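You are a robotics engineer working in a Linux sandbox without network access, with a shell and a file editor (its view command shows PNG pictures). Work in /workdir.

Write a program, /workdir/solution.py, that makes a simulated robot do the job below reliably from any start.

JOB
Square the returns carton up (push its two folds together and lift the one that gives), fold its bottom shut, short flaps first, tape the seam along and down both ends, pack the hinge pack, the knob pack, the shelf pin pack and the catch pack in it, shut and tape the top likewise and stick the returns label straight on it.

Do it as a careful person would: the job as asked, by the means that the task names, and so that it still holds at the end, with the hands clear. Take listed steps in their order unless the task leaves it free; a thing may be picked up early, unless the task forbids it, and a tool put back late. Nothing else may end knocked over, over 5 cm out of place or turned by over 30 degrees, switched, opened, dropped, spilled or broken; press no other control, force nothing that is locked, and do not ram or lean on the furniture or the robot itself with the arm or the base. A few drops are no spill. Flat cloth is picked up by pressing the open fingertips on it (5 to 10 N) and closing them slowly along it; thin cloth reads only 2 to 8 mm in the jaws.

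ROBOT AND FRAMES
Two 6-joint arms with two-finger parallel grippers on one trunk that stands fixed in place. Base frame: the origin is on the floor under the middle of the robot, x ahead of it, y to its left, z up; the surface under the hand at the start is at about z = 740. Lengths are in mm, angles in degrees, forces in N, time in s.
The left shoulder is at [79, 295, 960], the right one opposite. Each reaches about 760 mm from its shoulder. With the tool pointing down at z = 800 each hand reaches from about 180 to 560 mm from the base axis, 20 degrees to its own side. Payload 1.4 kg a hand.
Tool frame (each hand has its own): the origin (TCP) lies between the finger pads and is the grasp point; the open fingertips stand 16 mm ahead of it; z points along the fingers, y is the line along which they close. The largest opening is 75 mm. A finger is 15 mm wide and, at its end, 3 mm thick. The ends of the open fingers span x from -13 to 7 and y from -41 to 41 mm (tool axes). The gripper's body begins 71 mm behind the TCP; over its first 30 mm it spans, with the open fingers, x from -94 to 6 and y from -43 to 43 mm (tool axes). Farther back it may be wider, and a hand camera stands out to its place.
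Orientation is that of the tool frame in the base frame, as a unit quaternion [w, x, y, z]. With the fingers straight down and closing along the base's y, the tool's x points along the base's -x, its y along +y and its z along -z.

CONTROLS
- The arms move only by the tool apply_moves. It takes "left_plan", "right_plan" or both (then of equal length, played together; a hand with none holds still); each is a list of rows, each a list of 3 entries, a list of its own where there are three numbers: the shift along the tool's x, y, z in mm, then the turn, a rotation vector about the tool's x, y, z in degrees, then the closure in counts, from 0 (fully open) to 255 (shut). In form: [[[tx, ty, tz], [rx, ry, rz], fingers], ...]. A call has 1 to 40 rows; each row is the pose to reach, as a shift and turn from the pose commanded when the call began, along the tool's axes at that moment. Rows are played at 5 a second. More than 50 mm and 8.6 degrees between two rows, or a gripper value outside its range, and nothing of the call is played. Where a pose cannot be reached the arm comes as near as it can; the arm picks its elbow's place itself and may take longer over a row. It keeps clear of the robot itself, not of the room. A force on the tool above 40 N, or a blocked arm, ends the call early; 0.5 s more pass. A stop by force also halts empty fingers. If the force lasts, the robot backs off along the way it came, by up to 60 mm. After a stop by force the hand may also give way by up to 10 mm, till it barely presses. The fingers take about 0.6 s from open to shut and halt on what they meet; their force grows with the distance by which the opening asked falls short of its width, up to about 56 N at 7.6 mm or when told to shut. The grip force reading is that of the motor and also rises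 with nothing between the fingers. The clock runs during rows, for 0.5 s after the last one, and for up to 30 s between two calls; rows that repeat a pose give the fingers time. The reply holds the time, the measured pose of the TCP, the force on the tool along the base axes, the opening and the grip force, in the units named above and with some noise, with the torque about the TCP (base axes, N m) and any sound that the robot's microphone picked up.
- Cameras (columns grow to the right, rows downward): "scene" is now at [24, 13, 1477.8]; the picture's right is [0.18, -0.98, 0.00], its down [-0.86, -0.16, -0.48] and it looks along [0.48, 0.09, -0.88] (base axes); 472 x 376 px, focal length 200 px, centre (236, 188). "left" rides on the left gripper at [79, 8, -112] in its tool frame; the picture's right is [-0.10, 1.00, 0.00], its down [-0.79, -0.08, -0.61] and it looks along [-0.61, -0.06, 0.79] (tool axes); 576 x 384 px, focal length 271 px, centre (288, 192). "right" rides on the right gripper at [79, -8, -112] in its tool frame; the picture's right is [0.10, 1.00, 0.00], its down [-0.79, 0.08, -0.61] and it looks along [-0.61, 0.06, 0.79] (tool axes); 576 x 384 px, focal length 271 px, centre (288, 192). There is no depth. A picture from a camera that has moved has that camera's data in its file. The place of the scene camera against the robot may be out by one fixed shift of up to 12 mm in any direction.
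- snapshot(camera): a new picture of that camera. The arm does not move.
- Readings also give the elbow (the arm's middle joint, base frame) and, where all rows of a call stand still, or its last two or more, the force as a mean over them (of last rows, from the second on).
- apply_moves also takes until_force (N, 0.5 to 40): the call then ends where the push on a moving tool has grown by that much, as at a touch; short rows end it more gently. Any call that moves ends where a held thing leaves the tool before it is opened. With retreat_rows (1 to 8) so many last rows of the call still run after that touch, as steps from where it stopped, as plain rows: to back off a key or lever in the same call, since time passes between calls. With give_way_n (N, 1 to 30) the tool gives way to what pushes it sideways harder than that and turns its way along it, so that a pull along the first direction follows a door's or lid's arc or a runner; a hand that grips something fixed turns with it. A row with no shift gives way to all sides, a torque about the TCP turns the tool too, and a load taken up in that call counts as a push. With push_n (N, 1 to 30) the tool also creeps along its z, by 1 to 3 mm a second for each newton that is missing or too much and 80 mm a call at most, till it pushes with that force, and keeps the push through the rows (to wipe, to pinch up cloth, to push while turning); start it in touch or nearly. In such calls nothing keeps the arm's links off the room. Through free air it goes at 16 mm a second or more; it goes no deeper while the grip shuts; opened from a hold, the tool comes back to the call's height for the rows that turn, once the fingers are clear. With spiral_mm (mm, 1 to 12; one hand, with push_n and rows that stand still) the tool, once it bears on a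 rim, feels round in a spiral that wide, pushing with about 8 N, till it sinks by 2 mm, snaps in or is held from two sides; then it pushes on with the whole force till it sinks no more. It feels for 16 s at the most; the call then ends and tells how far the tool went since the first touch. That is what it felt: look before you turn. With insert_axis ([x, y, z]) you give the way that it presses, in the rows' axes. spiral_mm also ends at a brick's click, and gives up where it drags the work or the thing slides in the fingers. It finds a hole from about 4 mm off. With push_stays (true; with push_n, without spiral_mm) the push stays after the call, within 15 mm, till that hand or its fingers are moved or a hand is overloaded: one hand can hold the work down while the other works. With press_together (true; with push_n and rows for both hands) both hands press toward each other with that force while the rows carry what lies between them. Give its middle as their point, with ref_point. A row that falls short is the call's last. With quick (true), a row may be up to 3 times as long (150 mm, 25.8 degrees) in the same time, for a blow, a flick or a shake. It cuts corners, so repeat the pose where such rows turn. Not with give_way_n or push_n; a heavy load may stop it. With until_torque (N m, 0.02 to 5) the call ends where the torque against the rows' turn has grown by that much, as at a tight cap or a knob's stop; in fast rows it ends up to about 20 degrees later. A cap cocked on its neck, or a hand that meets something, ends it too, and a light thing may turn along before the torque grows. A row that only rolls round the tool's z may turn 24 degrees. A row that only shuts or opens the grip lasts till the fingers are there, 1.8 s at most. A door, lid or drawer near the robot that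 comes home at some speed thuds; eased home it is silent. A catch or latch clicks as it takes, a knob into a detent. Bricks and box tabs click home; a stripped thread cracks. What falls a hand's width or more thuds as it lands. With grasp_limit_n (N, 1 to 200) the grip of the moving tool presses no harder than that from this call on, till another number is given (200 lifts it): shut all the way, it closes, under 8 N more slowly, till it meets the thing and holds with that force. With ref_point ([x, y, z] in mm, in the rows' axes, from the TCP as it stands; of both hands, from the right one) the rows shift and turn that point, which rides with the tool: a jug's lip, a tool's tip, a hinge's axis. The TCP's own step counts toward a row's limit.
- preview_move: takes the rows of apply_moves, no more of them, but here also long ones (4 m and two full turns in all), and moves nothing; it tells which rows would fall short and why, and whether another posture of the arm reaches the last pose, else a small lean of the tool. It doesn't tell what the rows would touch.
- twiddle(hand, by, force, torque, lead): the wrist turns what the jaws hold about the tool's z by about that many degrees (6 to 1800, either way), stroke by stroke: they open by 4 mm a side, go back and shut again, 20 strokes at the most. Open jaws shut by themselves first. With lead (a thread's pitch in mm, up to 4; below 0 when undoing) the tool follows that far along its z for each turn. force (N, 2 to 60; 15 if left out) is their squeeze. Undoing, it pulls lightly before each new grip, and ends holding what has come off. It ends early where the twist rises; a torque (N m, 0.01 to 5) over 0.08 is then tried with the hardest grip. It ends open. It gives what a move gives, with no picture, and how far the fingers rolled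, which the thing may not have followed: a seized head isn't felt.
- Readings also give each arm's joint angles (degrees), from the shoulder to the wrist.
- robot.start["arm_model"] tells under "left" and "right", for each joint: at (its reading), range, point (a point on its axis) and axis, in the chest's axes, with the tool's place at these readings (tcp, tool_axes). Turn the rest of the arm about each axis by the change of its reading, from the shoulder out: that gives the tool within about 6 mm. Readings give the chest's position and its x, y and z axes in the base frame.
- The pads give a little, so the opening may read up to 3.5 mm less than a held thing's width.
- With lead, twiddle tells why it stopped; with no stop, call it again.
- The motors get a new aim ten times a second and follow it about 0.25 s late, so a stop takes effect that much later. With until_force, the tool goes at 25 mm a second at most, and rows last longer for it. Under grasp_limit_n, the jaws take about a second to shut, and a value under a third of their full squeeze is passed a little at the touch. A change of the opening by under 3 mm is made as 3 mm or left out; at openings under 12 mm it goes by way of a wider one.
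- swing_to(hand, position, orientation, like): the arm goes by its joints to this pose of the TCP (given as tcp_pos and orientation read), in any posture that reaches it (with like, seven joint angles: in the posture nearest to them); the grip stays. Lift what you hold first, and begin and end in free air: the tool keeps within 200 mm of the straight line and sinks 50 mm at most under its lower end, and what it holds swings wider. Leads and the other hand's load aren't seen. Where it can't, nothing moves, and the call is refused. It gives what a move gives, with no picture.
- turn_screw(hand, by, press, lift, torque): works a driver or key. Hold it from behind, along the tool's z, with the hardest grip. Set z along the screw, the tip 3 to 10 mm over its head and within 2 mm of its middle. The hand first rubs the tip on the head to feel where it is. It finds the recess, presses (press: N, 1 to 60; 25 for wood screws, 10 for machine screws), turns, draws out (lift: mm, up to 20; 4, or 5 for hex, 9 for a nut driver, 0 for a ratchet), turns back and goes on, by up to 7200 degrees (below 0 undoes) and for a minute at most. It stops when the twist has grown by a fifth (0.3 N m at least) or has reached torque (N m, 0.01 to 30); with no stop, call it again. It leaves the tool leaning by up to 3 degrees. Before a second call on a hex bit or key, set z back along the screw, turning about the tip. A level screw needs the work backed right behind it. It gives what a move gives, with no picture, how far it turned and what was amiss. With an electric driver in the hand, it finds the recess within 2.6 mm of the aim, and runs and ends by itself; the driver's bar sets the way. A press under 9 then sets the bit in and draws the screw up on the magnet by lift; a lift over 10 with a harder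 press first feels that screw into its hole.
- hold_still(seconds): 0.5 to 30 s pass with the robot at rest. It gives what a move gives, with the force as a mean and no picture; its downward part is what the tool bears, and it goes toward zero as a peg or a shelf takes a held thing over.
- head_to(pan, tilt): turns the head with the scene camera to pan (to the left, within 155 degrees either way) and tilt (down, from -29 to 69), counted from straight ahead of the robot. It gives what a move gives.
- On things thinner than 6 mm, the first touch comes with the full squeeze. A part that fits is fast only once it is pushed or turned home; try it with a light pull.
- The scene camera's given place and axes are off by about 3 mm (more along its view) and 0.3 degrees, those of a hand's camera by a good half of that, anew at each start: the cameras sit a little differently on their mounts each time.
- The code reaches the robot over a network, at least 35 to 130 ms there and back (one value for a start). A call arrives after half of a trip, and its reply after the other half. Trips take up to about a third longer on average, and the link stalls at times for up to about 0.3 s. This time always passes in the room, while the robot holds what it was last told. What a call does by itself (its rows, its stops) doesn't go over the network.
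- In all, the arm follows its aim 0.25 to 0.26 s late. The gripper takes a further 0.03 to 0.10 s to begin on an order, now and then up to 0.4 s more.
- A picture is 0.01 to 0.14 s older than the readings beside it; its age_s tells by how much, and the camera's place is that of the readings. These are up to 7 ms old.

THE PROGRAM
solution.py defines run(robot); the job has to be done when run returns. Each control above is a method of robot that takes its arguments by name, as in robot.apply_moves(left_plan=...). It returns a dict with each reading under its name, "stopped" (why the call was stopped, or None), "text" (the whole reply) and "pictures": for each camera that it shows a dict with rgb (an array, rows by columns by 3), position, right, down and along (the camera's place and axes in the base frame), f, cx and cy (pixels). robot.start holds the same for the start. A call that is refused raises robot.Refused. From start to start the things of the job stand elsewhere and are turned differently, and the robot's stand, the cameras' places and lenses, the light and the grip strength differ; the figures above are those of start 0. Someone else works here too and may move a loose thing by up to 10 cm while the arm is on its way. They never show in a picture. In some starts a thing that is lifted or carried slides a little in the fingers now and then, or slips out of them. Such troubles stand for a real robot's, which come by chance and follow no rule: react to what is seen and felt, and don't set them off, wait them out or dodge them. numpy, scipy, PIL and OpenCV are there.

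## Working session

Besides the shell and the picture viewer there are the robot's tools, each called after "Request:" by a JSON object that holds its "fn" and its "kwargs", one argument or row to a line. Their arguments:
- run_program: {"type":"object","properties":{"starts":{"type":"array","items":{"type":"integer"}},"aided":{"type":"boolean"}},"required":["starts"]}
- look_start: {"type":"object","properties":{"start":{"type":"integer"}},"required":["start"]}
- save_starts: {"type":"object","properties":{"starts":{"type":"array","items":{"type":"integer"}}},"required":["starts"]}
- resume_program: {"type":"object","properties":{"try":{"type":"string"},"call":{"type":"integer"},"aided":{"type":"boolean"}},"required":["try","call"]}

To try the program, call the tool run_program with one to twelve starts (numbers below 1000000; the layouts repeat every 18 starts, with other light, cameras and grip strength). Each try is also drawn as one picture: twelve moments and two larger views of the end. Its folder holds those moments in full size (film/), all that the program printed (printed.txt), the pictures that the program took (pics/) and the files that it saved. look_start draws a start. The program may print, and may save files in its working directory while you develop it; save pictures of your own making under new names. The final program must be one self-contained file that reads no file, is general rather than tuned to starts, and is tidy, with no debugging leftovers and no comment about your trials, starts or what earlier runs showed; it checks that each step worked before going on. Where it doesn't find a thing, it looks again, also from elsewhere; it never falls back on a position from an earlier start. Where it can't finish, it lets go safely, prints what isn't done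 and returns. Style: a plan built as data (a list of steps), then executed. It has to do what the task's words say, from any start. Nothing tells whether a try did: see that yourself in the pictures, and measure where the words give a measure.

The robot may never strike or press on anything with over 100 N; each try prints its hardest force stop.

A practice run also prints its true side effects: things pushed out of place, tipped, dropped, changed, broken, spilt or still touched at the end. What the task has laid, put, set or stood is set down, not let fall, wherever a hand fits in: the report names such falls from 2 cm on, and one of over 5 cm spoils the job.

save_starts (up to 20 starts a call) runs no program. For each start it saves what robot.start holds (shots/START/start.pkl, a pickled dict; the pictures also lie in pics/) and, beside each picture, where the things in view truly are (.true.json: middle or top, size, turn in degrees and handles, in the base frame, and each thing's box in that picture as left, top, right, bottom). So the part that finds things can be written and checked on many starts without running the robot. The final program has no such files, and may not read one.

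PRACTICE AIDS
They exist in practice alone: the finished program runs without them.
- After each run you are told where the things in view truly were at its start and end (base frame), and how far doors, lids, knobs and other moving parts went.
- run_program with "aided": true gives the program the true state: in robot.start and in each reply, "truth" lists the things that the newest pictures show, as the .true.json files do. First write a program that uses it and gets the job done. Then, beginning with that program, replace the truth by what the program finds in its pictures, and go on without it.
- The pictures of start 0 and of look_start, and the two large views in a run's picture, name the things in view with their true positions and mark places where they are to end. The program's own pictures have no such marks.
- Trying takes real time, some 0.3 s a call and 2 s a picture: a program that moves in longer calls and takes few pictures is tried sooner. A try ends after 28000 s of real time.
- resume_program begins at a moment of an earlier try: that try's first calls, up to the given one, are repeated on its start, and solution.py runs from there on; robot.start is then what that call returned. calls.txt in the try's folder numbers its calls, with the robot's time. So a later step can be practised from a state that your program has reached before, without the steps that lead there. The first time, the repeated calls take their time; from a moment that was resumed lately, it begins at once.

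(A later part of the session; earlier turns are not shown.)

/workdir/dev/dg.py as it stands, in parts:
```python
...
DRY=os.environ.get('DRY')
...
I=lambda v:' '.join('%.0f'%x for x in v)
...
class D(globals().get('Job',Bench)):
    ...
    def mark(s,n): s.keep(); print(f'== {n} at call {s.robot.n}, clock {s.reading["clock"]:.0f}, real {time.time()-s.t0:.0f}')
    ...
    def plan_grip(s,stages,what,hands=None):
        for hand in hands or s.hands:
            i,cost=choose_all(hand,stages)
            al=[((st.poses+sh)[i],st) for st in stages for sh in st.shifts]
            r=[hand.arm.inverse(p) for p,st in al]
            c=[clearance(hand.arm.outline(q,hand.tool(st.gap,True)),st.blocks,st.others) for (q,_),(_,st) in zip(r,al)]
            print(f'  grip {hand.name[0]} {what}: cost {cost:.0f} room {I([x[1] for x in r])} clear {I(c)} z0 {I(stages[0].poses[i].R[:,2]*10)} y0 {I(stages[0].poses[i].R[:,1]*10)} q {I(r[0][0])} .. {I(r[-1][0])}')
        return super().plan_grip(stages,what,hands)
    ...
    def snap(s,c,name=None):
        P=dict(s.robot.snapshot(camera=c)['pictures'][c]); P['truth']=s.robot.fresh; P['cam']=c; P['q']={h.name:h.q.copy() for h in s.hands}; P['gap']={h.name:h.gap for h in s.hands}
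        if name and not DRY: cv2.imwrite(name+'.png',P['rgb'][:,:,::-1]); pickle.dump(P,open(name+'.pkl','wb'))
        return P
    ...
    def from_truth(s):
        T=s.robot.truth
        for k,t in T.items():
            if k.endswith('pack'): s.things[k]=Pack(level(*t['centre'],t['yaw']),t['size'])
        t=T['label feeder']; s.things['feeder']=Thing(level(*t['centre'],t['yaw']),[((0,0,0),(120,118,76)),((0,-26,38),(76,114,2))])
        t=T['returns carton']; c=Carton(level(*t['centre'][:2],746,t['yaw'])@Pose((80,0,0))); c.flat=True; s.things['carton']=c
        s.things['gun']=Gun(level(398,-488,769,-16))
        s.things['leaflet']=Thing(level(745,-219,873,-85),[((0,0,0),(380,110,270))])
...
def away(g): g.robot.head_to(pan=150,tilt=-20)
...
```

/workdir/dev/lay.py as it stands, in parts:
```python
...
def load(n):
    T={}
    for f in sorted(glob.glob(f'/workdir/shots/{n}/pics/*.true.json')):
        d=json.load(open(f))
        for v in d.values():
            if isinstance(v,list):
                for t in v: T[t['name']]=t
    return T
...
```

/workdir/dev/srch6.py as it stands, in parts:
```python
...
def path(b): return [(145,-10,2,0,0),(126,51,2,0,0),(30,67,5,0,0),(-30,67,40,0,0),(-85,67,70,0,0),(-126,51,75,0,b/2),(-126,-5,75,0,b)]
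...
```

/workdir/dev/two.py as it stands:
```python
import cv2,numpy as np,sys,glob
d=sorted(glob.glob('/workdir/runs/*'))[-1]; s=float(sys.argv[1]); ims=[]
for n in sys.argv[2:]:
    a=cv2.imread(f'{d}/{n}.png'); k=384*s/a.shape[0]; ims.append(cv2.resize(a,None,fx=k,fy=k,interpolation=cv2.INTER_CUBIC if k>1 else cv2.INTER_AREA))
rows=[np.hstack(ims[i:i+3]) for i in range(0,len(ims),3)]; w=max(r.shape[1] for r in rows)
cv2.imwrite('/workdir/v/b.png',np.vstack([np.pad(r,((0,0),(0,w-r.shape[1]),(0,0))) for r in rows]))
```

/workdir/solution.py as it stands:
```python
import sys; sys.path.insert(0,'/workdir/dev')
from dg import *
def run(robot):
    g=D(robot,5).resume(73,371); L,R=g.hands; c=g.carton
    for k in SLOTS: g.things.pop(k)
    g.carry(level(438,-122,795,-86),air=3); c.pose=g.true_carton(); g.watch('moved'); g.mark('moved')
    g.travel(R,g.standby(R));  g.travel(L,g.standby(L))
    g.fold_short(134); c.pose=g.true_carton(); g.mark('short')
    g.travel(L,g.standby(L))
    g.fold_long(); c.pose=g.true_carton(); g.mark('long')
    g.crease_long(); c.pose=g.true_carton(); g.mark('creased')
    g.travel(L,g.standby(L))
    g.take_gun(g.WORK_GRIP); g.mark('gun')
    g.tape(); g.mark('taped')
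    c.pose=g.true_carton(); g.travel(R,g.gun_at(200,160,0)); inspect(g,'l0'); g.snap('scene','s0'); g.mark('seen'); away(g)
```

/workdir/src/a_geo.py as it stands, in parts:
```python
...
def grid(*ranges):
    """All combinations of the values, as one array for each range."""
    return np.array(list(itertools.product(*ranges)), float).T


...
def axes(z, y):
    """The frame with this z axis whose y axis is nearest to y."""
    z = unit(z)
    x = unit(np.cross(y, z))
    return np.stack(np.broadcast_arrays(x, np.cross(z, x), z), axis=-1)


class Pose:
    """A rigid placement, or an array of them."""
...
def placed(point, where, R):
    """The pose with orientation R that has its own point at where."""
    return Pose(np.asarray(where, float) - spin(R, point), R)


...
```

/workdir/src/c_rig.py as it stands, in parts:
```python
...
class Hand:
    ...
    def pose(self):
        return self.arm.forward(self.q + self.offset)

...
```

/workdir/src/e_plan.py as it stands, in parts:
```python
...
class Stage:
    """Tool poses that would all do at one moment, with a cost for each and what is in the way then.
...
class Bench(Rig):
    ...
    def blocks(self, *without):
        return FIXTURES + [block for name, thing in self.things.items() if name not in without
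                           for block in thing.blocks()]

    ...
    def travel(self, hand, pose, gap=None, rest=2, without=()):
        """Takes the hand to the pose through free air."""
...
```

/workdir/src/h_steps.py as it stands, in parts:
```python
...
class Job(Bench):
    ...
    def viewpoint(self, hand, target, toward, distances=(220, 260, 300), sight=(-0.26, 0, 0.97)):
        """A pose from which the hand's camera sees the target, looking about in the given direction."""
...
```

View /workdir/runs/074_start5/film.png

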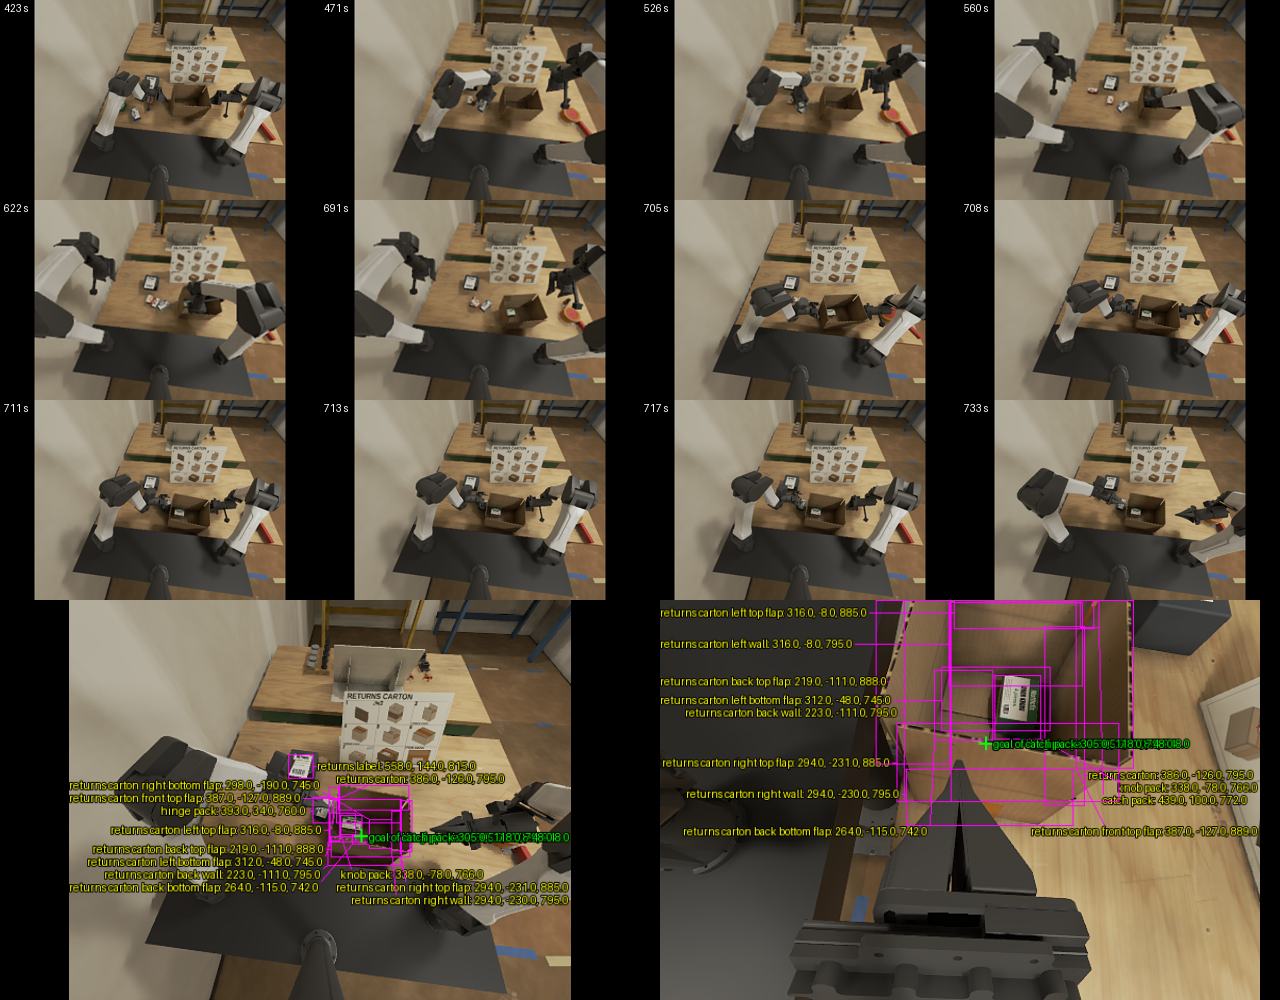

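```bash
cd /workdir; ls runs/073_start5 runs/074_start5 | head -60; tail -30 runs/073_start5/log.txt | cut -c1-220; cat runs/073_start5/printed.txt | tail; diff <(head -372 runs/073_start5/calls.txt) <(head -372 runs/074_start5/calls.txt) | head -20
```

```text
runs/073_start5:
c.pkl
c.png
calls.txt
film
film.png
h.pkl
h.png
k.pkl
k.png
log.txt
pics
printed.txt
s.pkl
s.png
solution.py
states.pk

runs/074_start5:
calls.txt
film
film.png
log.txt
pics
printed.txt
solution.py
states.pk
  grip l fetch the shelf pin pack: cost 0 room 37 32 36 27 clear 24 40 22 22 z0 0 0 -10 y0 -10 1 0 q -4 51 82 47 90 81 .. 40 51 68 61 90 10
   ## 312 at e 5 -1 3 F -2 0 1 g 69.3/0 ('2 -7 5', 'in carton', '-502 162 -33', -8, 90)
   ## 315 lifted e 1 -1 -4 F 1 -0 -2 g 29.4/17 ('2 14 3', 'in carton', '-504 138 17', -9, 91)
   ## 317 above e 0 2 1 F -2 2 0 g 29.4/18 ('15 -0 3', 'in carton', '-253 1 22', 57, 91)
   ## 319 down e -1 1 2 F 1 -1 3 g 29.4/18 ('14 1 3', 'in carton', '-253 1 -32', 57, 91)
   ## 322 back e -1 -0 -4 F 1 -0 -3 g 53.4/0 ('15 2 53', 'in carton', '-253 1 -33', 57, 90)
shelf pin pack planned 380 20 755 -30 is [367.0, 29.0, 762.0] -29.0
== brought at call 324, clock 593, real 232
   ## 327 at e -1 -1 -0 F -1 0 1 g 69.0/0 ('23 -2 17', 'in carton', '-253 1 -33', 57, 90)
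   ## 330 lifted e -2 -2 -6 F 0 -0 -3 g 29.4/18 ('23 1 16', 'in carton', '-249 -1 18', 59, 89)
   ## 332 above e 2 -1 -3 F 0 -0 1 g 29.1/22 ('25 7 17', 'in carton', '20 -5 159', 2, 91)
   ## 334 down e -2 -1 2 F -0 0 4 g 29.1/20 ('28 7 14', 'in carton', '63 -32 -25', 0, 90)
   ## 337 back e 2 -1 1 F -3 -2 -1 g 53.1/0 ('39 40 208', 'in carton', '62 -35 -25', 2, 90)
[ 376.6 -220.4  795. ] -84.48940686250036
== shelf pin pack at call 340, clock 630, real 278
  grip l fetch the catch pack: cost 1 room 64 53 36 36 clear 15 40 27 40 z0 3 -0 -10 y0 1 10 0 q 26 39 103 24 95 18 .. 37 34 95 49 105 82
   ## 343 at e -1 -1 2 F -1 -1 2 g 74.4/0 ('3 1 13', 'in carton', '-337 78 -38', 77, 0)
   ## 346 lifted e -1 -1 -4 F 0 1 -3 g 48.9/20 ('2 3 12', 'in carton', '-339 79 13', 77, 0)
   ## 348 above e -0 -2 0 F -3 2 -0 g 48.9/20 ('-7 11 13', 'in carton', '-292 31 18', -51, 0)
   ## 350 down e -2 -1 -0 F -1 0 0 g 48.9/20 ('-8 11 13', 'in carton', '-294 30 -37', -51, 1)
   ## 353 back e -1 0 -2 F 1 0 -1 g 57.9/0 ('6 11 65', 'in carton', '-294 30 -38', -51, 0)
catch pack planned 380 60 757 -135 is [378.0, 75.0, 757.0] -135.0
== brought at call 355, clock 652, real 308
   ## 358 at e -2 0 1 F 0 1 0 g 74.1/0 ('-19 -2 17', 'in carton', '-294 30 -38', -51, 0)
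   ## 361 lifted e -0 -0 -5 F 0 -1 -3 g 48.9/20 ('-18 9 16', 'in carton', '-300 24 12', -51, 0)
   ## 363 above e 1 -0 -2 F 4 2 1 g 48.9/21 ('-30 9 14', 'in carton', '-35 -7 155', -1, 11)
   ## 365 down e -1 -0 1 F 0 -1 0 g 48.9/20 ('-27 8 14', 'in carton', '-38 -32 -26', -1, 2)
   ## 368 back e 1 1 -2 F -2 -2 -1 g 57.9/0 ('-54 34 198', 'in carton', '-36 -33 -30', 0, 0)
[ 372.1 -219.7  795. ] -83.23683441355833
== catch pack at call 371, clock 685, real 356
[10, 35, 47, 47, 46] [40, 23, 18, 3, 3]
[11, 38, 43, 43, 42] [40, 32, 8, 7, 7]
[11, 23, 42, 47, 47] [40, 21, 0, 0, 0]
[11, 23, 41, 45, 45] [40, 29, 2, 0, 0]
267,372c267,372
< 267 486.8 s apply_moves
< 268 486.9 s snapshot
< 269 491.7 s apply_moves
< 270 491.8 s snapshot
< 271 498.0 s apply_moves
< 272 498.1 s snapshot
< 273 499.7 s apply_moves
< 274 504.0 s apply_moves
< 275 504.1 s snapshot
< 276 504.3 s snapshot
< 277 508.0 s apply_moves
< 278 508.1 s snapshot
< 279 511.3 s apply_moves
< 280 513.6 s apply_moves
< 281 513.8 s snapshot
< 282 516.2 s apply_moves
< 283 518.1 s apply_moves
< 284 518.2 s snapshot
< 285 521.8 s apply_moves
```

View /workdir/runs/073_start5/film.png

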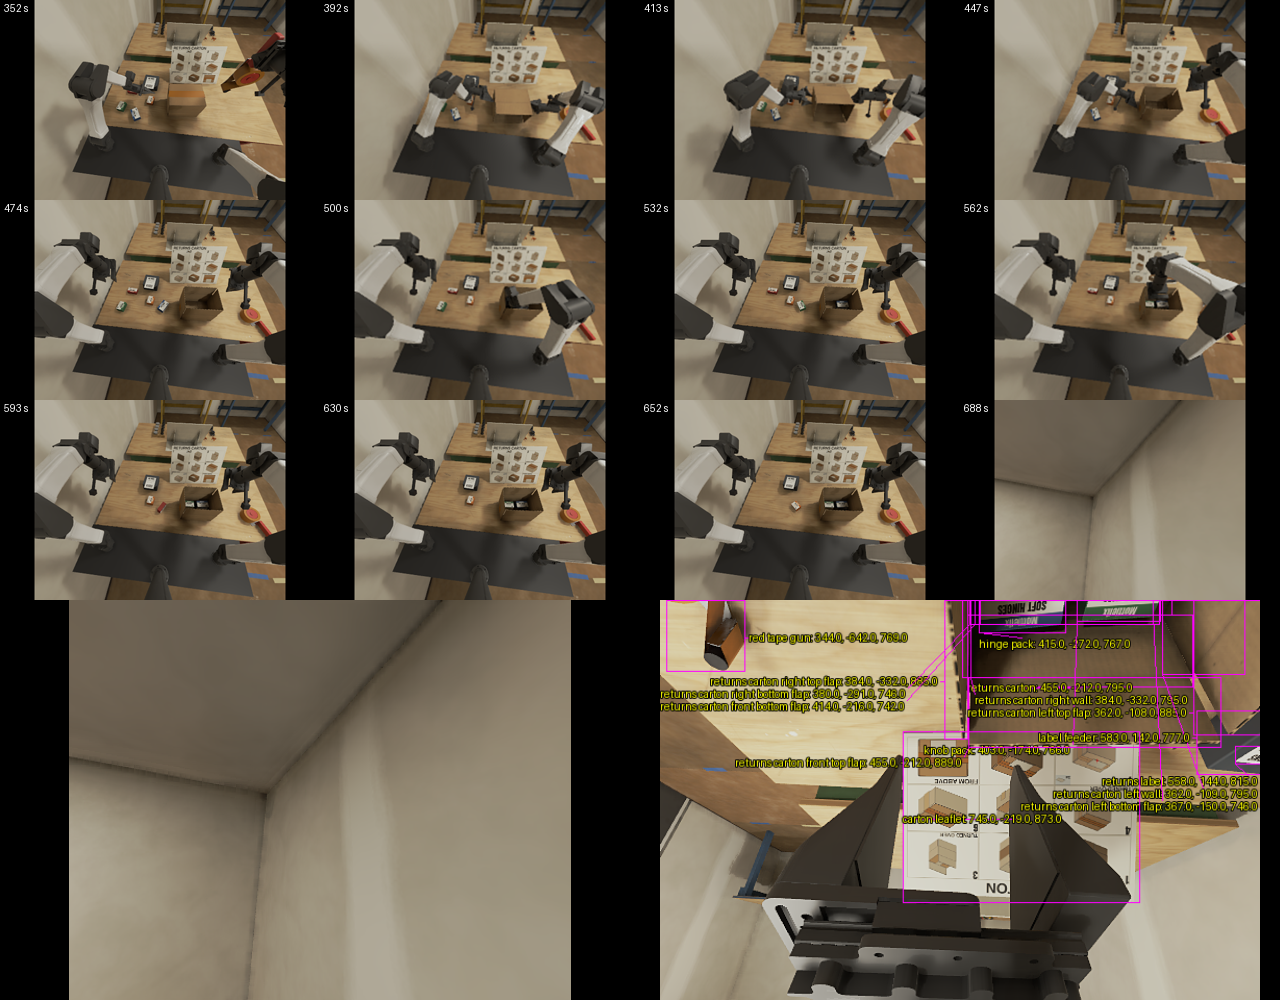

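```bash
cd /workdir; paste <(sed -n 258,280p runs/073_start5/calls.txt) <(sed -n 258,280p runs/074_start5/calls.txt); head -24 runs/073_start5/log.txt | cut -c1-200; cat runs/073_start5/solution.py; cat runs/074_start5/printed.txt | tail -5
```

```text
258 468.6 s apply_moves	258 468.6 s apply_moves
259 470.7 s apply_moves	259 470.7 s apply_moves
260 470.8 s snapshot	260 470.8 s snapshot
261 474.1 s apply_moves	261 474.1 s apply_moves
262 474.3 s snapshot	262 474.3 s snapshot
263 480.1 s apply_moves	263 480.1 s apply_moves
264 482.4 s apply_moves	264 482.4 s apply_moves
265 482.5 s snapshot	265 482.5 s snapshot
266 485.0 s apply_moves	266 485.0 s apply_moves
267 486.8 s apply_moves	267 488.2 s apply_moves
268 486.9 s snapshot	268 488.3 s snapshot
269 491.7 s apply_moves	269 493.1 s apply_moves
270 491.8 s snapshot	270 493.2 s snapshot
271 498.0 s apply_moves	271 499.3 s apply_moves
272 498.1 s snapshot	272 499.4 s snapshot
273 499.7 s apply_moves	273 501.3 s apply_moves
274 504.0 s apply_moves	274 505.6 s apply_moves
275 504.1 s snapshot	275 505.7 s snapshot
276 504.3 s snapshot	276 505.8 s snapshot
277 508.0 s apply_moves	277 509.6 s apply_moves
278 508.1 s snapshot	278 509.7 s snapshot
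279 511.3 s apply_moves	279 512.9 s apply_moves
280 513.6 s apply_moves	280 515.2 s apply_moves
hinge pack [85.0, 52.0, 40.0]
knob pack [70.0, 50.0, 38.0]
shelf pin pack [80.0, 45.0, 30.0]
catch pack [65.0, 50.0, 35.0]
[ 383.6 -223.4  795. ] -87.69917498519068
== moved at call 247, clock 451, real 41
  grip l fetch the hinge pack: cost 0 room 42 46 35 25 clear 34 40 20 20 z0 0 0 -10 y0 -5 9 0 q 12 21 133 26 90 43 .. 40 50 67 63 90 10
   ## 250 at e -2 -0 1 F 0 -0 2 g 75.0/0 ('-2 -1 15', 'in carton', '-445 -74 -35', -61, 0)
   ## 253 lifted e -1 -1 -4 F -0 -0 -4 g 51.0/21 ('-1 8 15', 'in carton', '-452 -78 15', -61, 0)
   ## 255 above e 2 -4 1 F -4 3 -1 g 51.0/21 ('0 -1 16', 'in carton', '-238 7 19', 59, 1)
   ## 257 down e -0 -1 2 F 1 -0 3 g 51.0/21 ('-0 0 16', 'in carton', '-242 6 -35', 59, 1)
   ## 260 back e -1 1 -4 F -1 -1 -2 g 60.0/0 ('-3 -1 65', 'in carton', '-242 6 -35', 59, 0)
hinge pack planned 380 20 760 -30 is [380.0, 19.0, 760.0] -29.0
== brought at call 262, clock 474, real 72
   ## 265 at e -1 -1 1 F 0 0 1 g 74.7/0 ('25 -1 23', 'in carton', '-242 6 -35', 59, 0)
   ## 268 lifted e -2 -1 -6 F 0 -0 -3 g 51.0/19 ('26 2 23', 'in carton', '-238 4 14', 60, 1)
   ## 270 above e 3 4 -1 F 0 0 1 g 51.0/20 ('26 6 23', 'in carton', '16 -3 155', 3, 6)
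   ## 272 down e -4 2 -2 F -0 -0 1 g 51.0/20 ('29 6 19', 'in carton', '58 28 -19', 2, 23)
   ## 275 back e 2 -1 -0 F -3 -1 -1 g 60.0/0 ('33 -31 210', 'in carton', '56 35 -28', 4, 0)
[ 382.1 -223.2  795. ] -86.23483070663983
== hinge pack at call 278, clock 508, real 116
  grip l fetch the knob pack: cost 0 room 56 45 40 31 clear 32 40 28 40 z0 0 0 -10 y0 2 10 0 q -5 29 119 31 90 -15 .. 36 44 79 57 90 66
   ## 281 at e -0 -1 1 F -1 -0 1 g 74.1/0 ('0 1 14', 'in carton', '-564 -1 -36', 76, 0)
   ## 284 lifted e -2 -1 -2 F 0 -0 -4 g 49.2/21 ('-1 -1 14', 'in carton', '-562 -2 16', 77, 0)
import sys; sys.path.insert(0,'/workdir/dev')
from dg import *
def run(robot):
    g=D(robot,5).resume(72,233); L,R=g.hands
    for k in SLOTS: t=g.things[k]; g.things[k]=Pack(t.pose,t.boxes[0][1]); print(k,t.boxes[0][1])
    c=g.things['carton']=Carton(level(397,-155,795,-87)); c.fold(0,90,-1); c.fold(1,90,-1)
    D.watch=lambda s,t:None
    g.carry(level(385,-230,795,-88),air=3); g.travel(R,g.standby(R));  g.travel(L,g.standby(L)); c.pose=g.true_carton(); print(c.pose.p,c.pose.yaw); g.mark('moved')
    def watch(s,tag):
        if DRY: return
        s.snap(hand.name); t=s.robot.fresh.get(name); P=hand.pose()
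        print('   ##',s.robot.n,tag,'e',I(P.p-hand.aim.pose.p),'F',I(hand.force),'g %.1f/%.0f'%(hand.gap,hand.squeeze),t and (I(P.inv()@vec(*t['centre'])),'in carton',I(c.pose.inv()@vec(*t['centre'])),round(wrap(t['yaw']-c.pose.yaw,180)),t.get('tilt')))
    D.watch=watch
    for name in SLOTS:
        hand=L; g.bring(name); g.travel(L,g.standby(L))
        if not DRY: g.snap('scene'); t=g.robot.fresh[name]; print(name,'planned',I(g.things[name].pose.p),round(g.things[name].pose.yaw),'is',t['centre'],t['yaw']); g.things[name].pose=level(*t['centre'],t['yaw'])
        g.mark('brought'); hand=R; g.stow(name); g.snap('right',name[0]); g.travel(R,g.standby(R)); c.pose=g.true_carton(); print(c.pose.p,c.pose.yaw); g.mark(name)
    away(g)
stopped
```

```bash
cd /workdir; cat > solution.py <<'E'
import sys; sys.path.insert(0,'/workdir/dev')
from dg import *
def run(robot):
    g=D(robot,5); L,R=g.hands; g.from_truth()
    print({k:v for k,v in g.robot.truth.items() if 'label' in k})
    f=g.things['feeder'].pose
    for k,d in enumerate([(0,0,-1),(0,1,-.5),(.5,1,-.25),(-1,.6,-.3)]):
        try:
            g.travel(L,g.viewpoint(L,f@vec(0,-60,35),f.R@vec(*d),distances=(190,220,260))); g.snap('left','f%d'%k)
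        except Failure as e: print(e)
    g.travel(R,g.viewpoint(R,vec(745,-219,873),vec(1,0,-.4),distances=(300,330))); g.snap('right','leaf')
    away(g)
E
./dr
```

```text
{'returns label': {'name': 'returns label', 'centre': [558.0, 144.0, 815.0], 'size': [76.0, 114.0, 0.0], 'yaw': -94.0, 'tilt': 0, 'foot_top_z': [814.0, 816.0], 'box': [210, 146, 229, 167]}, 'label feeder': {'name': 'label feeder', 'centre': [583.0, 142.0, 777.0], 'size': [120.0, 118.0, 75.0], 'yaw': -94.0, 'tilt': 0, 'foot_top_z': [740.0, 815.0], 'box': [209, 140, 235, 171]}}
  plan l look: cost 1 room 17 clear 40
  plan l look: cost 0 room 57 clear 40
  plan l look: cost 0 room 38 clear 40
  plan l look: cost 3 room 30 clear 33
  plan r look: cost 0 room 68 clear 40
```

Request:
{"fn": "run_program", "kwargs": {
  "starts": [5],
  "aided": true
}}

```text
start 5: the program ran to its end; ended at 23 s after 11 calls; force stops 0; side effects: none; picture: runs/075_start5/film.png
truly, at the start (base frame, mm): returns carton middle [393.0, -97.0, 742.0], turned -90.0 degrees; hinge pack middle [292.0, 218.0, 760.0], turned 31.0 degrees; returns carton inside top [346.0, -97.0, 823.0], turned -90.0 degrees; knob pack middle [344.0, 339.0, 759.0], turned 170.0 degrees; shelf pin pack middle [500.0, 291.0, 755.0], turned 85.0 degrees; catch pack middle [422.0, 123.0, 757.0], turned 173.0 degrees; returns label middle [558.0, 144.0, 815.0], turned -94.0 degrees; returns carton left bottom flap middle [304.0, -67.0, 748.0], turned to 0.0 degrees (shut 90.0, open 0.0); returns carton front bottom flap middle [300.0, -97.0, 742.0], turned to 0.0 degrees (shut 90.0, open 0.0); returns carton left wall middle [394.0, -67.0, 748.0], turned to 2.0 degrees (shut 90.0, open 0.0); returns carton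 back bottom flap middle [299.0, -257.0, 751.0], turned to 0.0 degrees (shut 90.0, open 0.0); returns carton back wall middle [393.0, -257.0, 751.0], turned to 178.0 degrees (shut 90.0, open 0.0); returns carton left top flap middle [483.0, -67.0, 748.0], turned to 0.0 degrees (shut 90.0, open 0.0); returns carton front top flap middle [487.0, -97.0, 742.0], turned to 0.0 degrees (shut 90.0, open 0.0); returns carton back top flap middle [487.0, -257.0, 751.0], turned to 0.0 degrees (shut 90.0, open 0.0); label feeder middle [583.0, 142.0, 777.0], turned -94.0 degrees
truly, at the end (base frame, mm): knob pack middle [344.0, 339.0, 759.0], turned 170.0 degrees; shelf pin pack middle [500.0, 291.0, 755.0], turned 85.0 degrees; returns label middle [558.0, 144.0, 815.0], turned -94.0 degrees; label feeder middle [583.0, 142.0, 777.0], turned -94.0 degrees; carton leaflet middle [745.0, -219.0, 873.0], turned -85.0 degrees
truly, parts that move: returns carton left bottom flap turns from 90 (shut) to 0 (open) degrees: 0 at the start, 0 to 0 on the way, 0 at the end; returns carton front bottom flap turns from 90 (shut) to 0 (open) degrees: 0 at the start, 0 to 0 on the way, 0 at the end; returns carton left wall turns from 90 (shut) to 0 (open) degrees: 2 at the start, 2 to 2 on the way, 2 at the end; returns carton back bottom flap turns from 90 (shut) to 0 (open) degrees: 0 at the start, 0 to 0 on the way, 0 at the end; returns carton back wall turns from 90 (shut) to 0 (open) degrees: 178 at the start, 178 to 178 on the way, 178 at the end; returns carton left top flap turns from 90 (shut) to 0 (open) degrees: 0 at the start, 0 to 0 on the way, 0 at the end; returns carton front top flap turns from 90 (shut) to 0 (open) degrees: 0 at the start, 0 to 0 on the way, 0 at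 the end; returns carton back top flap turns from 90 (shut) to 0 (open) degrees: 0 at the start, 0 to 0 on the way, 0 at the end
```

```bash
cd /workdir; python3 dev/two.py 1.1 f0 f1 f2 f3 leaf; cp v/b.png v/c.png; python3 -c "
import cv2
a=cv2.imread('runs/075_start5/leaf.png'); cv2.imwrite('v/b.png',cv2.resize(a[20:330,100:480],None,fx=3.5,fy=3.5,interpolation=cv2.INTER_CUBIC))"
```

```text
(no output)
```

View /workdir/v/c.png

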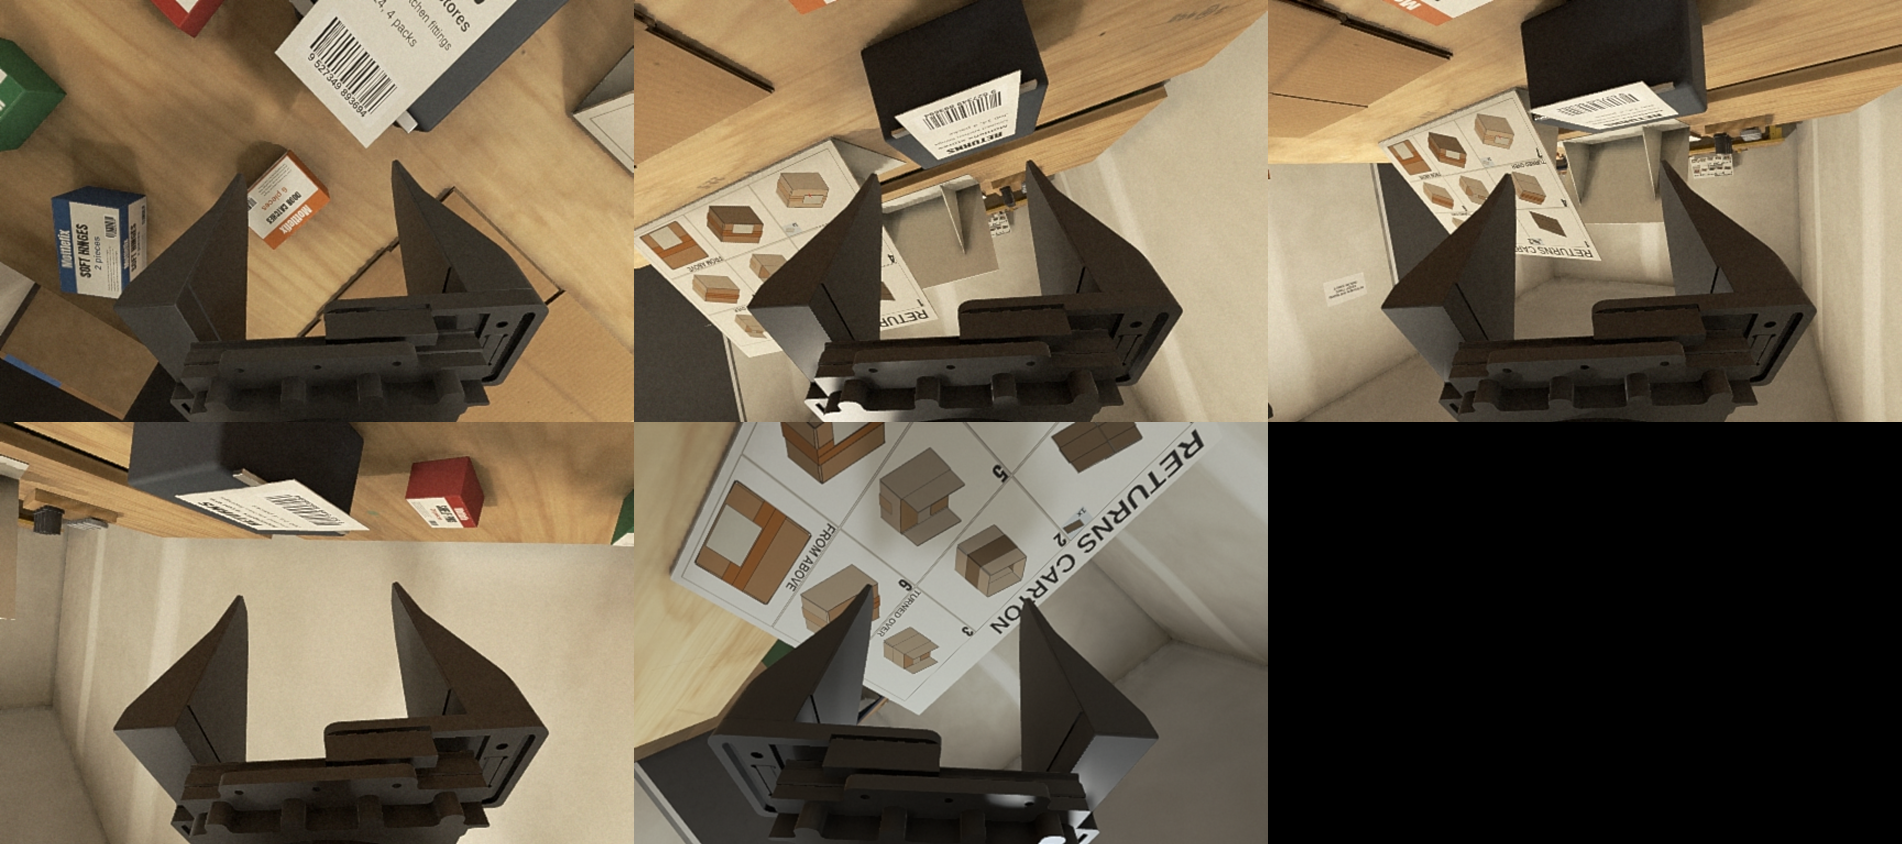

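View /workdir/v/b.png

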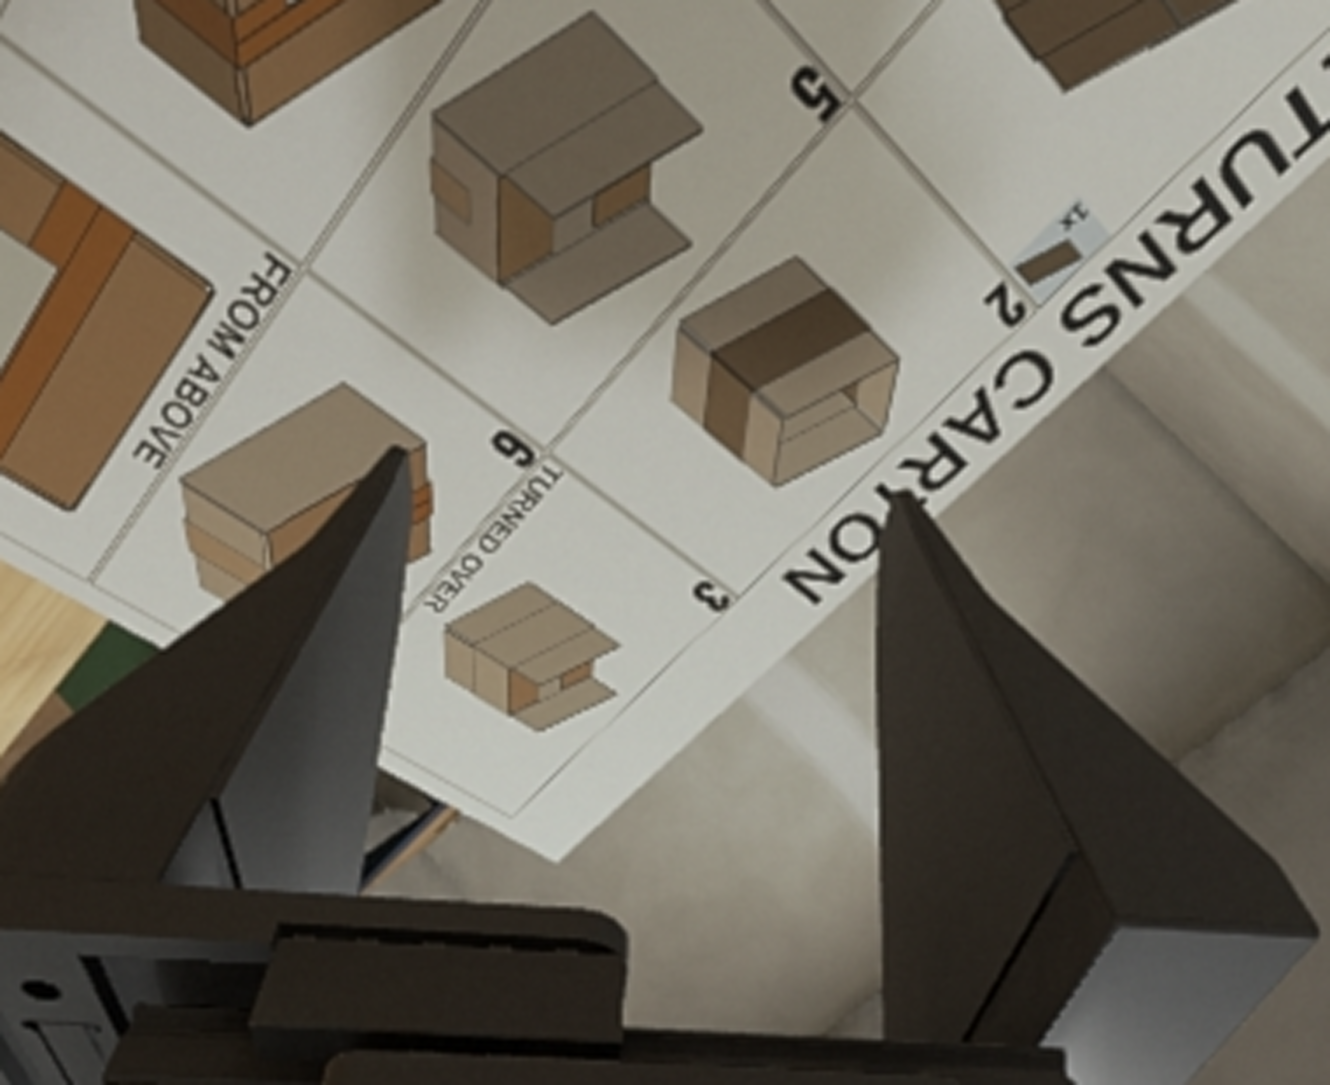

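```bash
cd /workdir; cat dev/lay.py; python3 - <<'E'
import sys; sys.path.insert(0,'dev')
import lay
for n in range(18):
    T=lay.load(n)
    f=lambda k:('%4.0f %4.0f %4.0f'%(T[k]['centre'][0],T[k]['centre'][1],T[k]['yaw'])) if k in T else '      -       '
    print(n,'|'.join(f(k) for k in ['returns carton','label feeder','red tape gun','carton leaflet','hinge pack','knob pack','shelf pin pack','catch pack']),[k for k in T if not k.startswith('returns') and 'pack' not in k and k not in('label feeder','red tape gun','carton leaflet')])
E
```

```text
import json,glob,numpy as np,cv2
def load(n):
    T={}
    for f in sorted(glob.glob(f'/workdir/shots/{n}/pics/*.true.json')):
        d=json.load(open(f))
        for v in d.values():
            if isinstance(v,list):
                for t in v: T[t['name']]=t
    return T
if __name__=='__main__':
  ims=[]
  for n in range(18):
    T=load(n); im=np.full((240,400,3),255,np.uint8); s=.3
    P=lambda p:(int(180-p[1]*s),int(250-p[0]*s))
    def rect(c,sz,yaw,col,off=0):
        u=np.array([np.cos(np.radians(yaw)),np.sin(np.radians(yaw))]);v=np.array([-u[1],u[0]]);c=np.array(c[:2])+u*off
        cv2.polylines(im,[np.array([P(c+a*u*sz[0]/2+b*v*sz[1]/2) for a,b in((1,1),(1,-1),(-1,-1),(-1,1))])],True,col)
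    for x in (200,400,600): cv2.line(im,P((x,600)),P((x,-730)),(225,225,225))
    for y in (-300,0,300): cv2.line(im,P((0,y)),P((900,y)),(225,225,225))
    for k,t in T.items():
        if 'size' in t and 'centre' in t:
            if k=='returns carton': rect(t['centre'],(380,266),t['yaw'],(0,100,160),80); rect(t['centre'],t['size'],t['yaw'],(0,100,160))
            else: rect(t['centre'],t['size'],t['yaw'],(0,0,255) if 'gun' in k else (255,0,0) if 'pack' in k else (0,0,0))
    cv2.putText(im,str(n),(3,20),0,.6,(0,0,0)); cv2.rectangle(im,(0,0),(399,239),(0,0,0)); ims.append(im)
  ims+=[ims[0]*0]*2
  cv2.imwrite('/workdir/v/lay.png',np.vstack([np.hstack(ims[i:i+4]) for i in range(0,20,4)]))
0  394  -98  -74| 486  149  -90|      -       |      -       | 396  376  -41| 369  116   -6| 284  226  -34| 513  266  178 []
1  297 -224  -53| 490   63  -94|      -       |      -       | 470  201 -104| 254  265 -139| 241   73  -28| 359  131   85 []
2  317 -121  -78| 570  112 -101|      -       |      -       | 292  101   43| 449  262   63| 414   52    5| 286  283 -163 []
3  341 -226  -96| 547  126 -126|      -       |      -       | 286   -1 -114| 285  108  -19| 421  -38   47| 370  232   30 []
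4       -       | 606  191  -66|      -       |      -       | 397   83   61| 472  331  -10| 349  289   90| 453  193 -103 []
5  393  -97  -90| 583  142  -94|      -       |      -       | 292  218   31| 344  339  170| 500  291   85| 422  123  173 []
6  480 -120  -90| 636  120  -90|      -       |      -       | 350  113   22| 336  259 -128| 513   59  170| 483  151 -178 []
7  357 -193  -95| 551   70 -116|      -       |      -       | 256   36   85| 262  186  -84| 434  249   84| 383  123 -157 []
8       -       | 638  177  -81| 482 -421   19|      -       | 352  154  -86| 311  334   44| 476  231  -55| 451  329 -164 []
9  368 -105  -84| 536  120  -90|      -       |      -       | 299  176   33| 405  278 -152| 564  -10  -14| 417  178  150 []
10  330  -20  -90| 486  220  -90|      -       |      -       | 223  143   -3| 196  262   83| 373  201  -99| 342  317  166 []
11  361  -55  -93| 574  189  -72|      -       |      -       | 291  230 -175| 292  341 -166| 344  143 -167| 419  300   14 []
12  418  -41  -81| 556  253 -113|      -       |      -       | 383  351 -163| 267  240 -113| 353  136  154| 382  228   12 []
13  327  -31   -2| 555  182  -79|      -       |      -       | 272  242 -152| 445  404   -2| 399  165  -36| 264  356  121 []
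14  373  -15  -86| 591  159  -82|      -       |      -       | 339  206 -103| 315  393   15| 447  179  -89| 496  285  -33 []
15  496 -129 -101| 649   94  -93|      -       |      -       | 296  250  -82| 375   69   63| 488  250 -133| 470  131  -22 []
16  315 -151  -85| 505   79  -97|      -       |      -       | 273   34 -104| 232  146  123| 317  260  162| 385   91  -91 []
17  382 -141  -71| 514   96  -88|      -       |      -       | 343  158   -8| 276  292   48| 328   34 -152| 548  212  -28 []
```

```bash
cd /workdir; ls dev v shots/5 shots/5/pics; python3 - <<'E'
import cv2,numpy as np
a=cv2.imread('runs/075_start5/leaf.png')
cv2.imwrite('v/b.png',cv2.resize(a[30:190,20:200],None,fx=5,fy=5,interpolation=cv2.INTER_CUBIC))
E
```

```text
dev:
__pycache__
ba.py
ba1.py
ba2.py
base0.py
core.py
dbg.py
dg.py
dry.py
f.py
fitfk.py
fitk.py
gunm.py
lay.py
lib1.py
m.py
orth18.py
outl.py
packs.py
park.py
shape.py
srch1.py
srch2.py
srch3.py
srch4.py
srch5.py
srch6.py
st.py
state
tips.py
tmp1.py
two.py
why.py
z.py

shots/5:
pics
start.pkl

shots/5/pics:
000_left.json
000_left.png
000_left.true.json
000_right.json
000_right.png
000_right.true.json
000_scene.json
000_scene.png
000_scene.true.json

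v:
a.png
all1.png
all2.png
b.png
c.png
h.png
lay.png
o.png
s0.png
```

View /workdir/v/b.png

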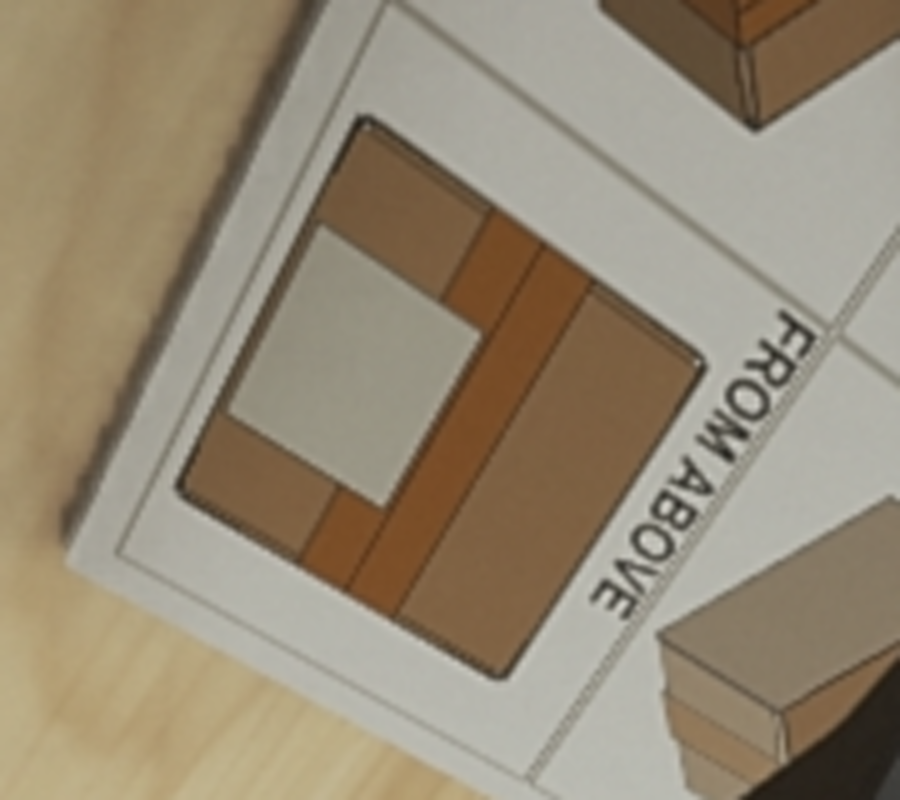

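```bash
cd /workdir; cat > solution.py <<'E'
import sys; sys.path.insert(0,'/workdir/dev')
from dg import *
def run(robot):
    g=D(robot,5); L,R=g.hands; g.from_truth()
    lab=g.things['feeder'].pose@Pose((0,-26,38))
    def watch(tag,name=None):
        if DRY: return
        g.snap('left',name and name+'l'); a=g.robot.fresh.get('returns label'); 
        if name: g.snap('right',name+'r'); a=a or g.robot.fresh.get('returns label')
        P=L.pose()
        print('   ##',g.robot.n,tag,'e',I(P.p-L.aim.pose.p),'F',I(L.force),'g %.1f/%.0f'%(L.gap,L.squeeze),a and (I(P.inv()@vec(*a['centre'])),{k:v for k,v in a.items() if k not in('name','box')}))
    tilt,slew,face=grid((15,20,25,30),range(-30,31,10),(1,-1))
    grips=placed(TIP,vec(0,-43,0),rot(Z,slew)@rot(X,-tilt)@axes(Y,face[:,None]*Z))
    st=Stage(lab@grips,tilt/10+slew**2/200,g.blocks('feeder'),30,shifts=[-40*lab.R[:,1],Z*60])
    _,(p,)=g.plan_grip([st],'take the label',[L])
    g.travel(R,g.viewpoint(R,lab@vec(0,-60,20),vec(.3,1,-.35),distances=(260,300)))
    g.travel(L,p-40*lab.R[:,1],30); watch('before','a')
    g.go(L,p,step=8,rest=2); watch('at','b')
    g.go(L,Way(gap=0),rest=4); watch('shut','c'); g.mark('shut')
    g.go(L,p+Z*10-5*lab.R[:,1],step=4,rest=1); watch('up10','d')
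    g.go(L,p+Z*35-20*lab.R[:,1],step=6,rest=1); watch('up35','e')
    g.go(L,p+Z*80-30*lab.R[:,1],step=8,rest=1); watch('up80','f'); g.mark('held')
    away(g)
E
./dr
```

```text
  grip l take the label: cost 2 room 22 16 34 clear 20 20 40 z0 9 -1 -3 y0 3 -0 9 q 33 44 135 -66 117 -79 .. 33 30 137 -54 117 -79
  plan r look: cost 0 room 41 clear 40
== shut at call 4, clock 11, real 2
== held at call 7, clock 17, real 2
```

Request:
{"fn": "run_program", "kwargs": {
  "starts": [5],
  "aided": true
}}

```text
start 5: the program ran to its end; ended at 24 s after 20 calls; force stops 0; side effects: rc label is still touched; picture: runs/076_start5/film.png
truly, at the start (base frame, mm): returns carton middle [393.0, -97.0, 742.0], turned -90.0 degrees; hinge pack middle [292.0, 218.0, 760.0], turned 31.0 degrees; returns carton inside top [346.0, -97.0, 823.0], turned -90.0 degrees; knob pack middle [344.0, 339.0, 759.0], turned 170.0 degrees; shelf pin pack middle [500.0, 291.0, 755.0], turned 85.0 degrees; catch pack middle [422.0, 123.0, 757.0], turned 173.0 degrees; returns label middle [558.0, 144.0, 815.0], turned -94.0 degrees; returns carton left bottom flap middle [304.0, -67.0, 748.0], turned to 0.0 degrees (shut 90.0, open 0.0); returns carton front bottom flap middle [300.0, -97.0, 742.0], turned to 0.0 degrees (shut 90.0, open 0.0); returns carton left wall middle [394.0, -67.0, 748.0], turned to 2.0 degrees (shut 90.0, open 0.0); returns carton back bottom flap middle [299.0, -257.0, 751.0], turned to 0.0 degrees (shut 90.0, open 0.0); returns carton back wall middle [393.0, -257.0, 751.0], turned to 178.0 degrees (shut 90.0, open 0.0); returns carton left top flap middle [483.0, -67.0, 748.0], turned to 0.0 degrees (shut 90.0, open 0.0); returns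 carton front top flap middle [487.0, -97.0, 742.0], turned to 0.0 degrees (shut 90.0, open 0.0); returns carton back top flap middle [487.0, -257.0, 751.0], turned to 0.0 degrees (shut 90.0, open 0.0); label feeder middle [583.0, 142.0, 777.0], turned -94.0 degrees
truly, at the end (base frame, mm): returns carton middle [393.0, -97.0, 742.0], turned -90.0 degrees; knob pack middle [344.0, 339.0, 759.0], turned 170.0 degrees; shelf pin pack middle [500.0, 291.0, 755.0], turned 85.0 degrees; catch pack middle [422.0, 123.0, 757.0], turned 173.0 degrees; returns label middle [519.0, 144.0, 869.0], turned -95.0 degrees; label feeder middle [583.0, 142.0, 777.0], turned -94.0 degrees; returns carton left top flap middle [483.0, -67.0, 748.0], turned to 0.0 degrees (shut 90.0, open 0.0); returns carton left wall middle [394.0, -67.0, 748.0], turned to 2.0 degrees (shut 90.0, open 0.0); returns carton front top flap middle [487.0, -97.0, 742.0], turned to 0.0 degrees (shut 90.0, open 0.0); carton leaflet middle [745.0, -219.0, 873.0], turned -85.0 degrees
truly, parts that move: returns carton left bottom flap turns from 90 (shut) to 0 (open) degrees: 0 at the start, 0 to 0 on the way, 0 at the end; returns carton front bottom flap turns from 90 (shut) to 0 (open) degrees: 0 at the start, 0 to 0 on the way, 0 at the end; returns carton left wall turns from 90 (shut) to 0 (open) degrees: 2 at the start, 2 to 2 on the way, 2 at the end; returns carton back bottom flap turns from 90 (shut) to 0 (open) degrees: 0 at the start, 0 to 0 on the way, 0 at the end; returns carton back wall turns from 90 (shut) to 0 (open) degrees: 178 at the start, 178 to 178 on the way, 178 at the end; returns carton left top flap turns from 90 (shut) to 0 (open) degrees: 0 at the start, 0 to 0 on the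 way, 0 at the end; returns carton front top flap turns from 90 (shut) to 0 (open) degrees: 0 at the start, 0 to 0 on the way, 0 at the end; returns carton back top flap turns from 90 (shut) to 0 (open) degrees: 0 at the start, 0 to 0 on the way, 0 at the end
```

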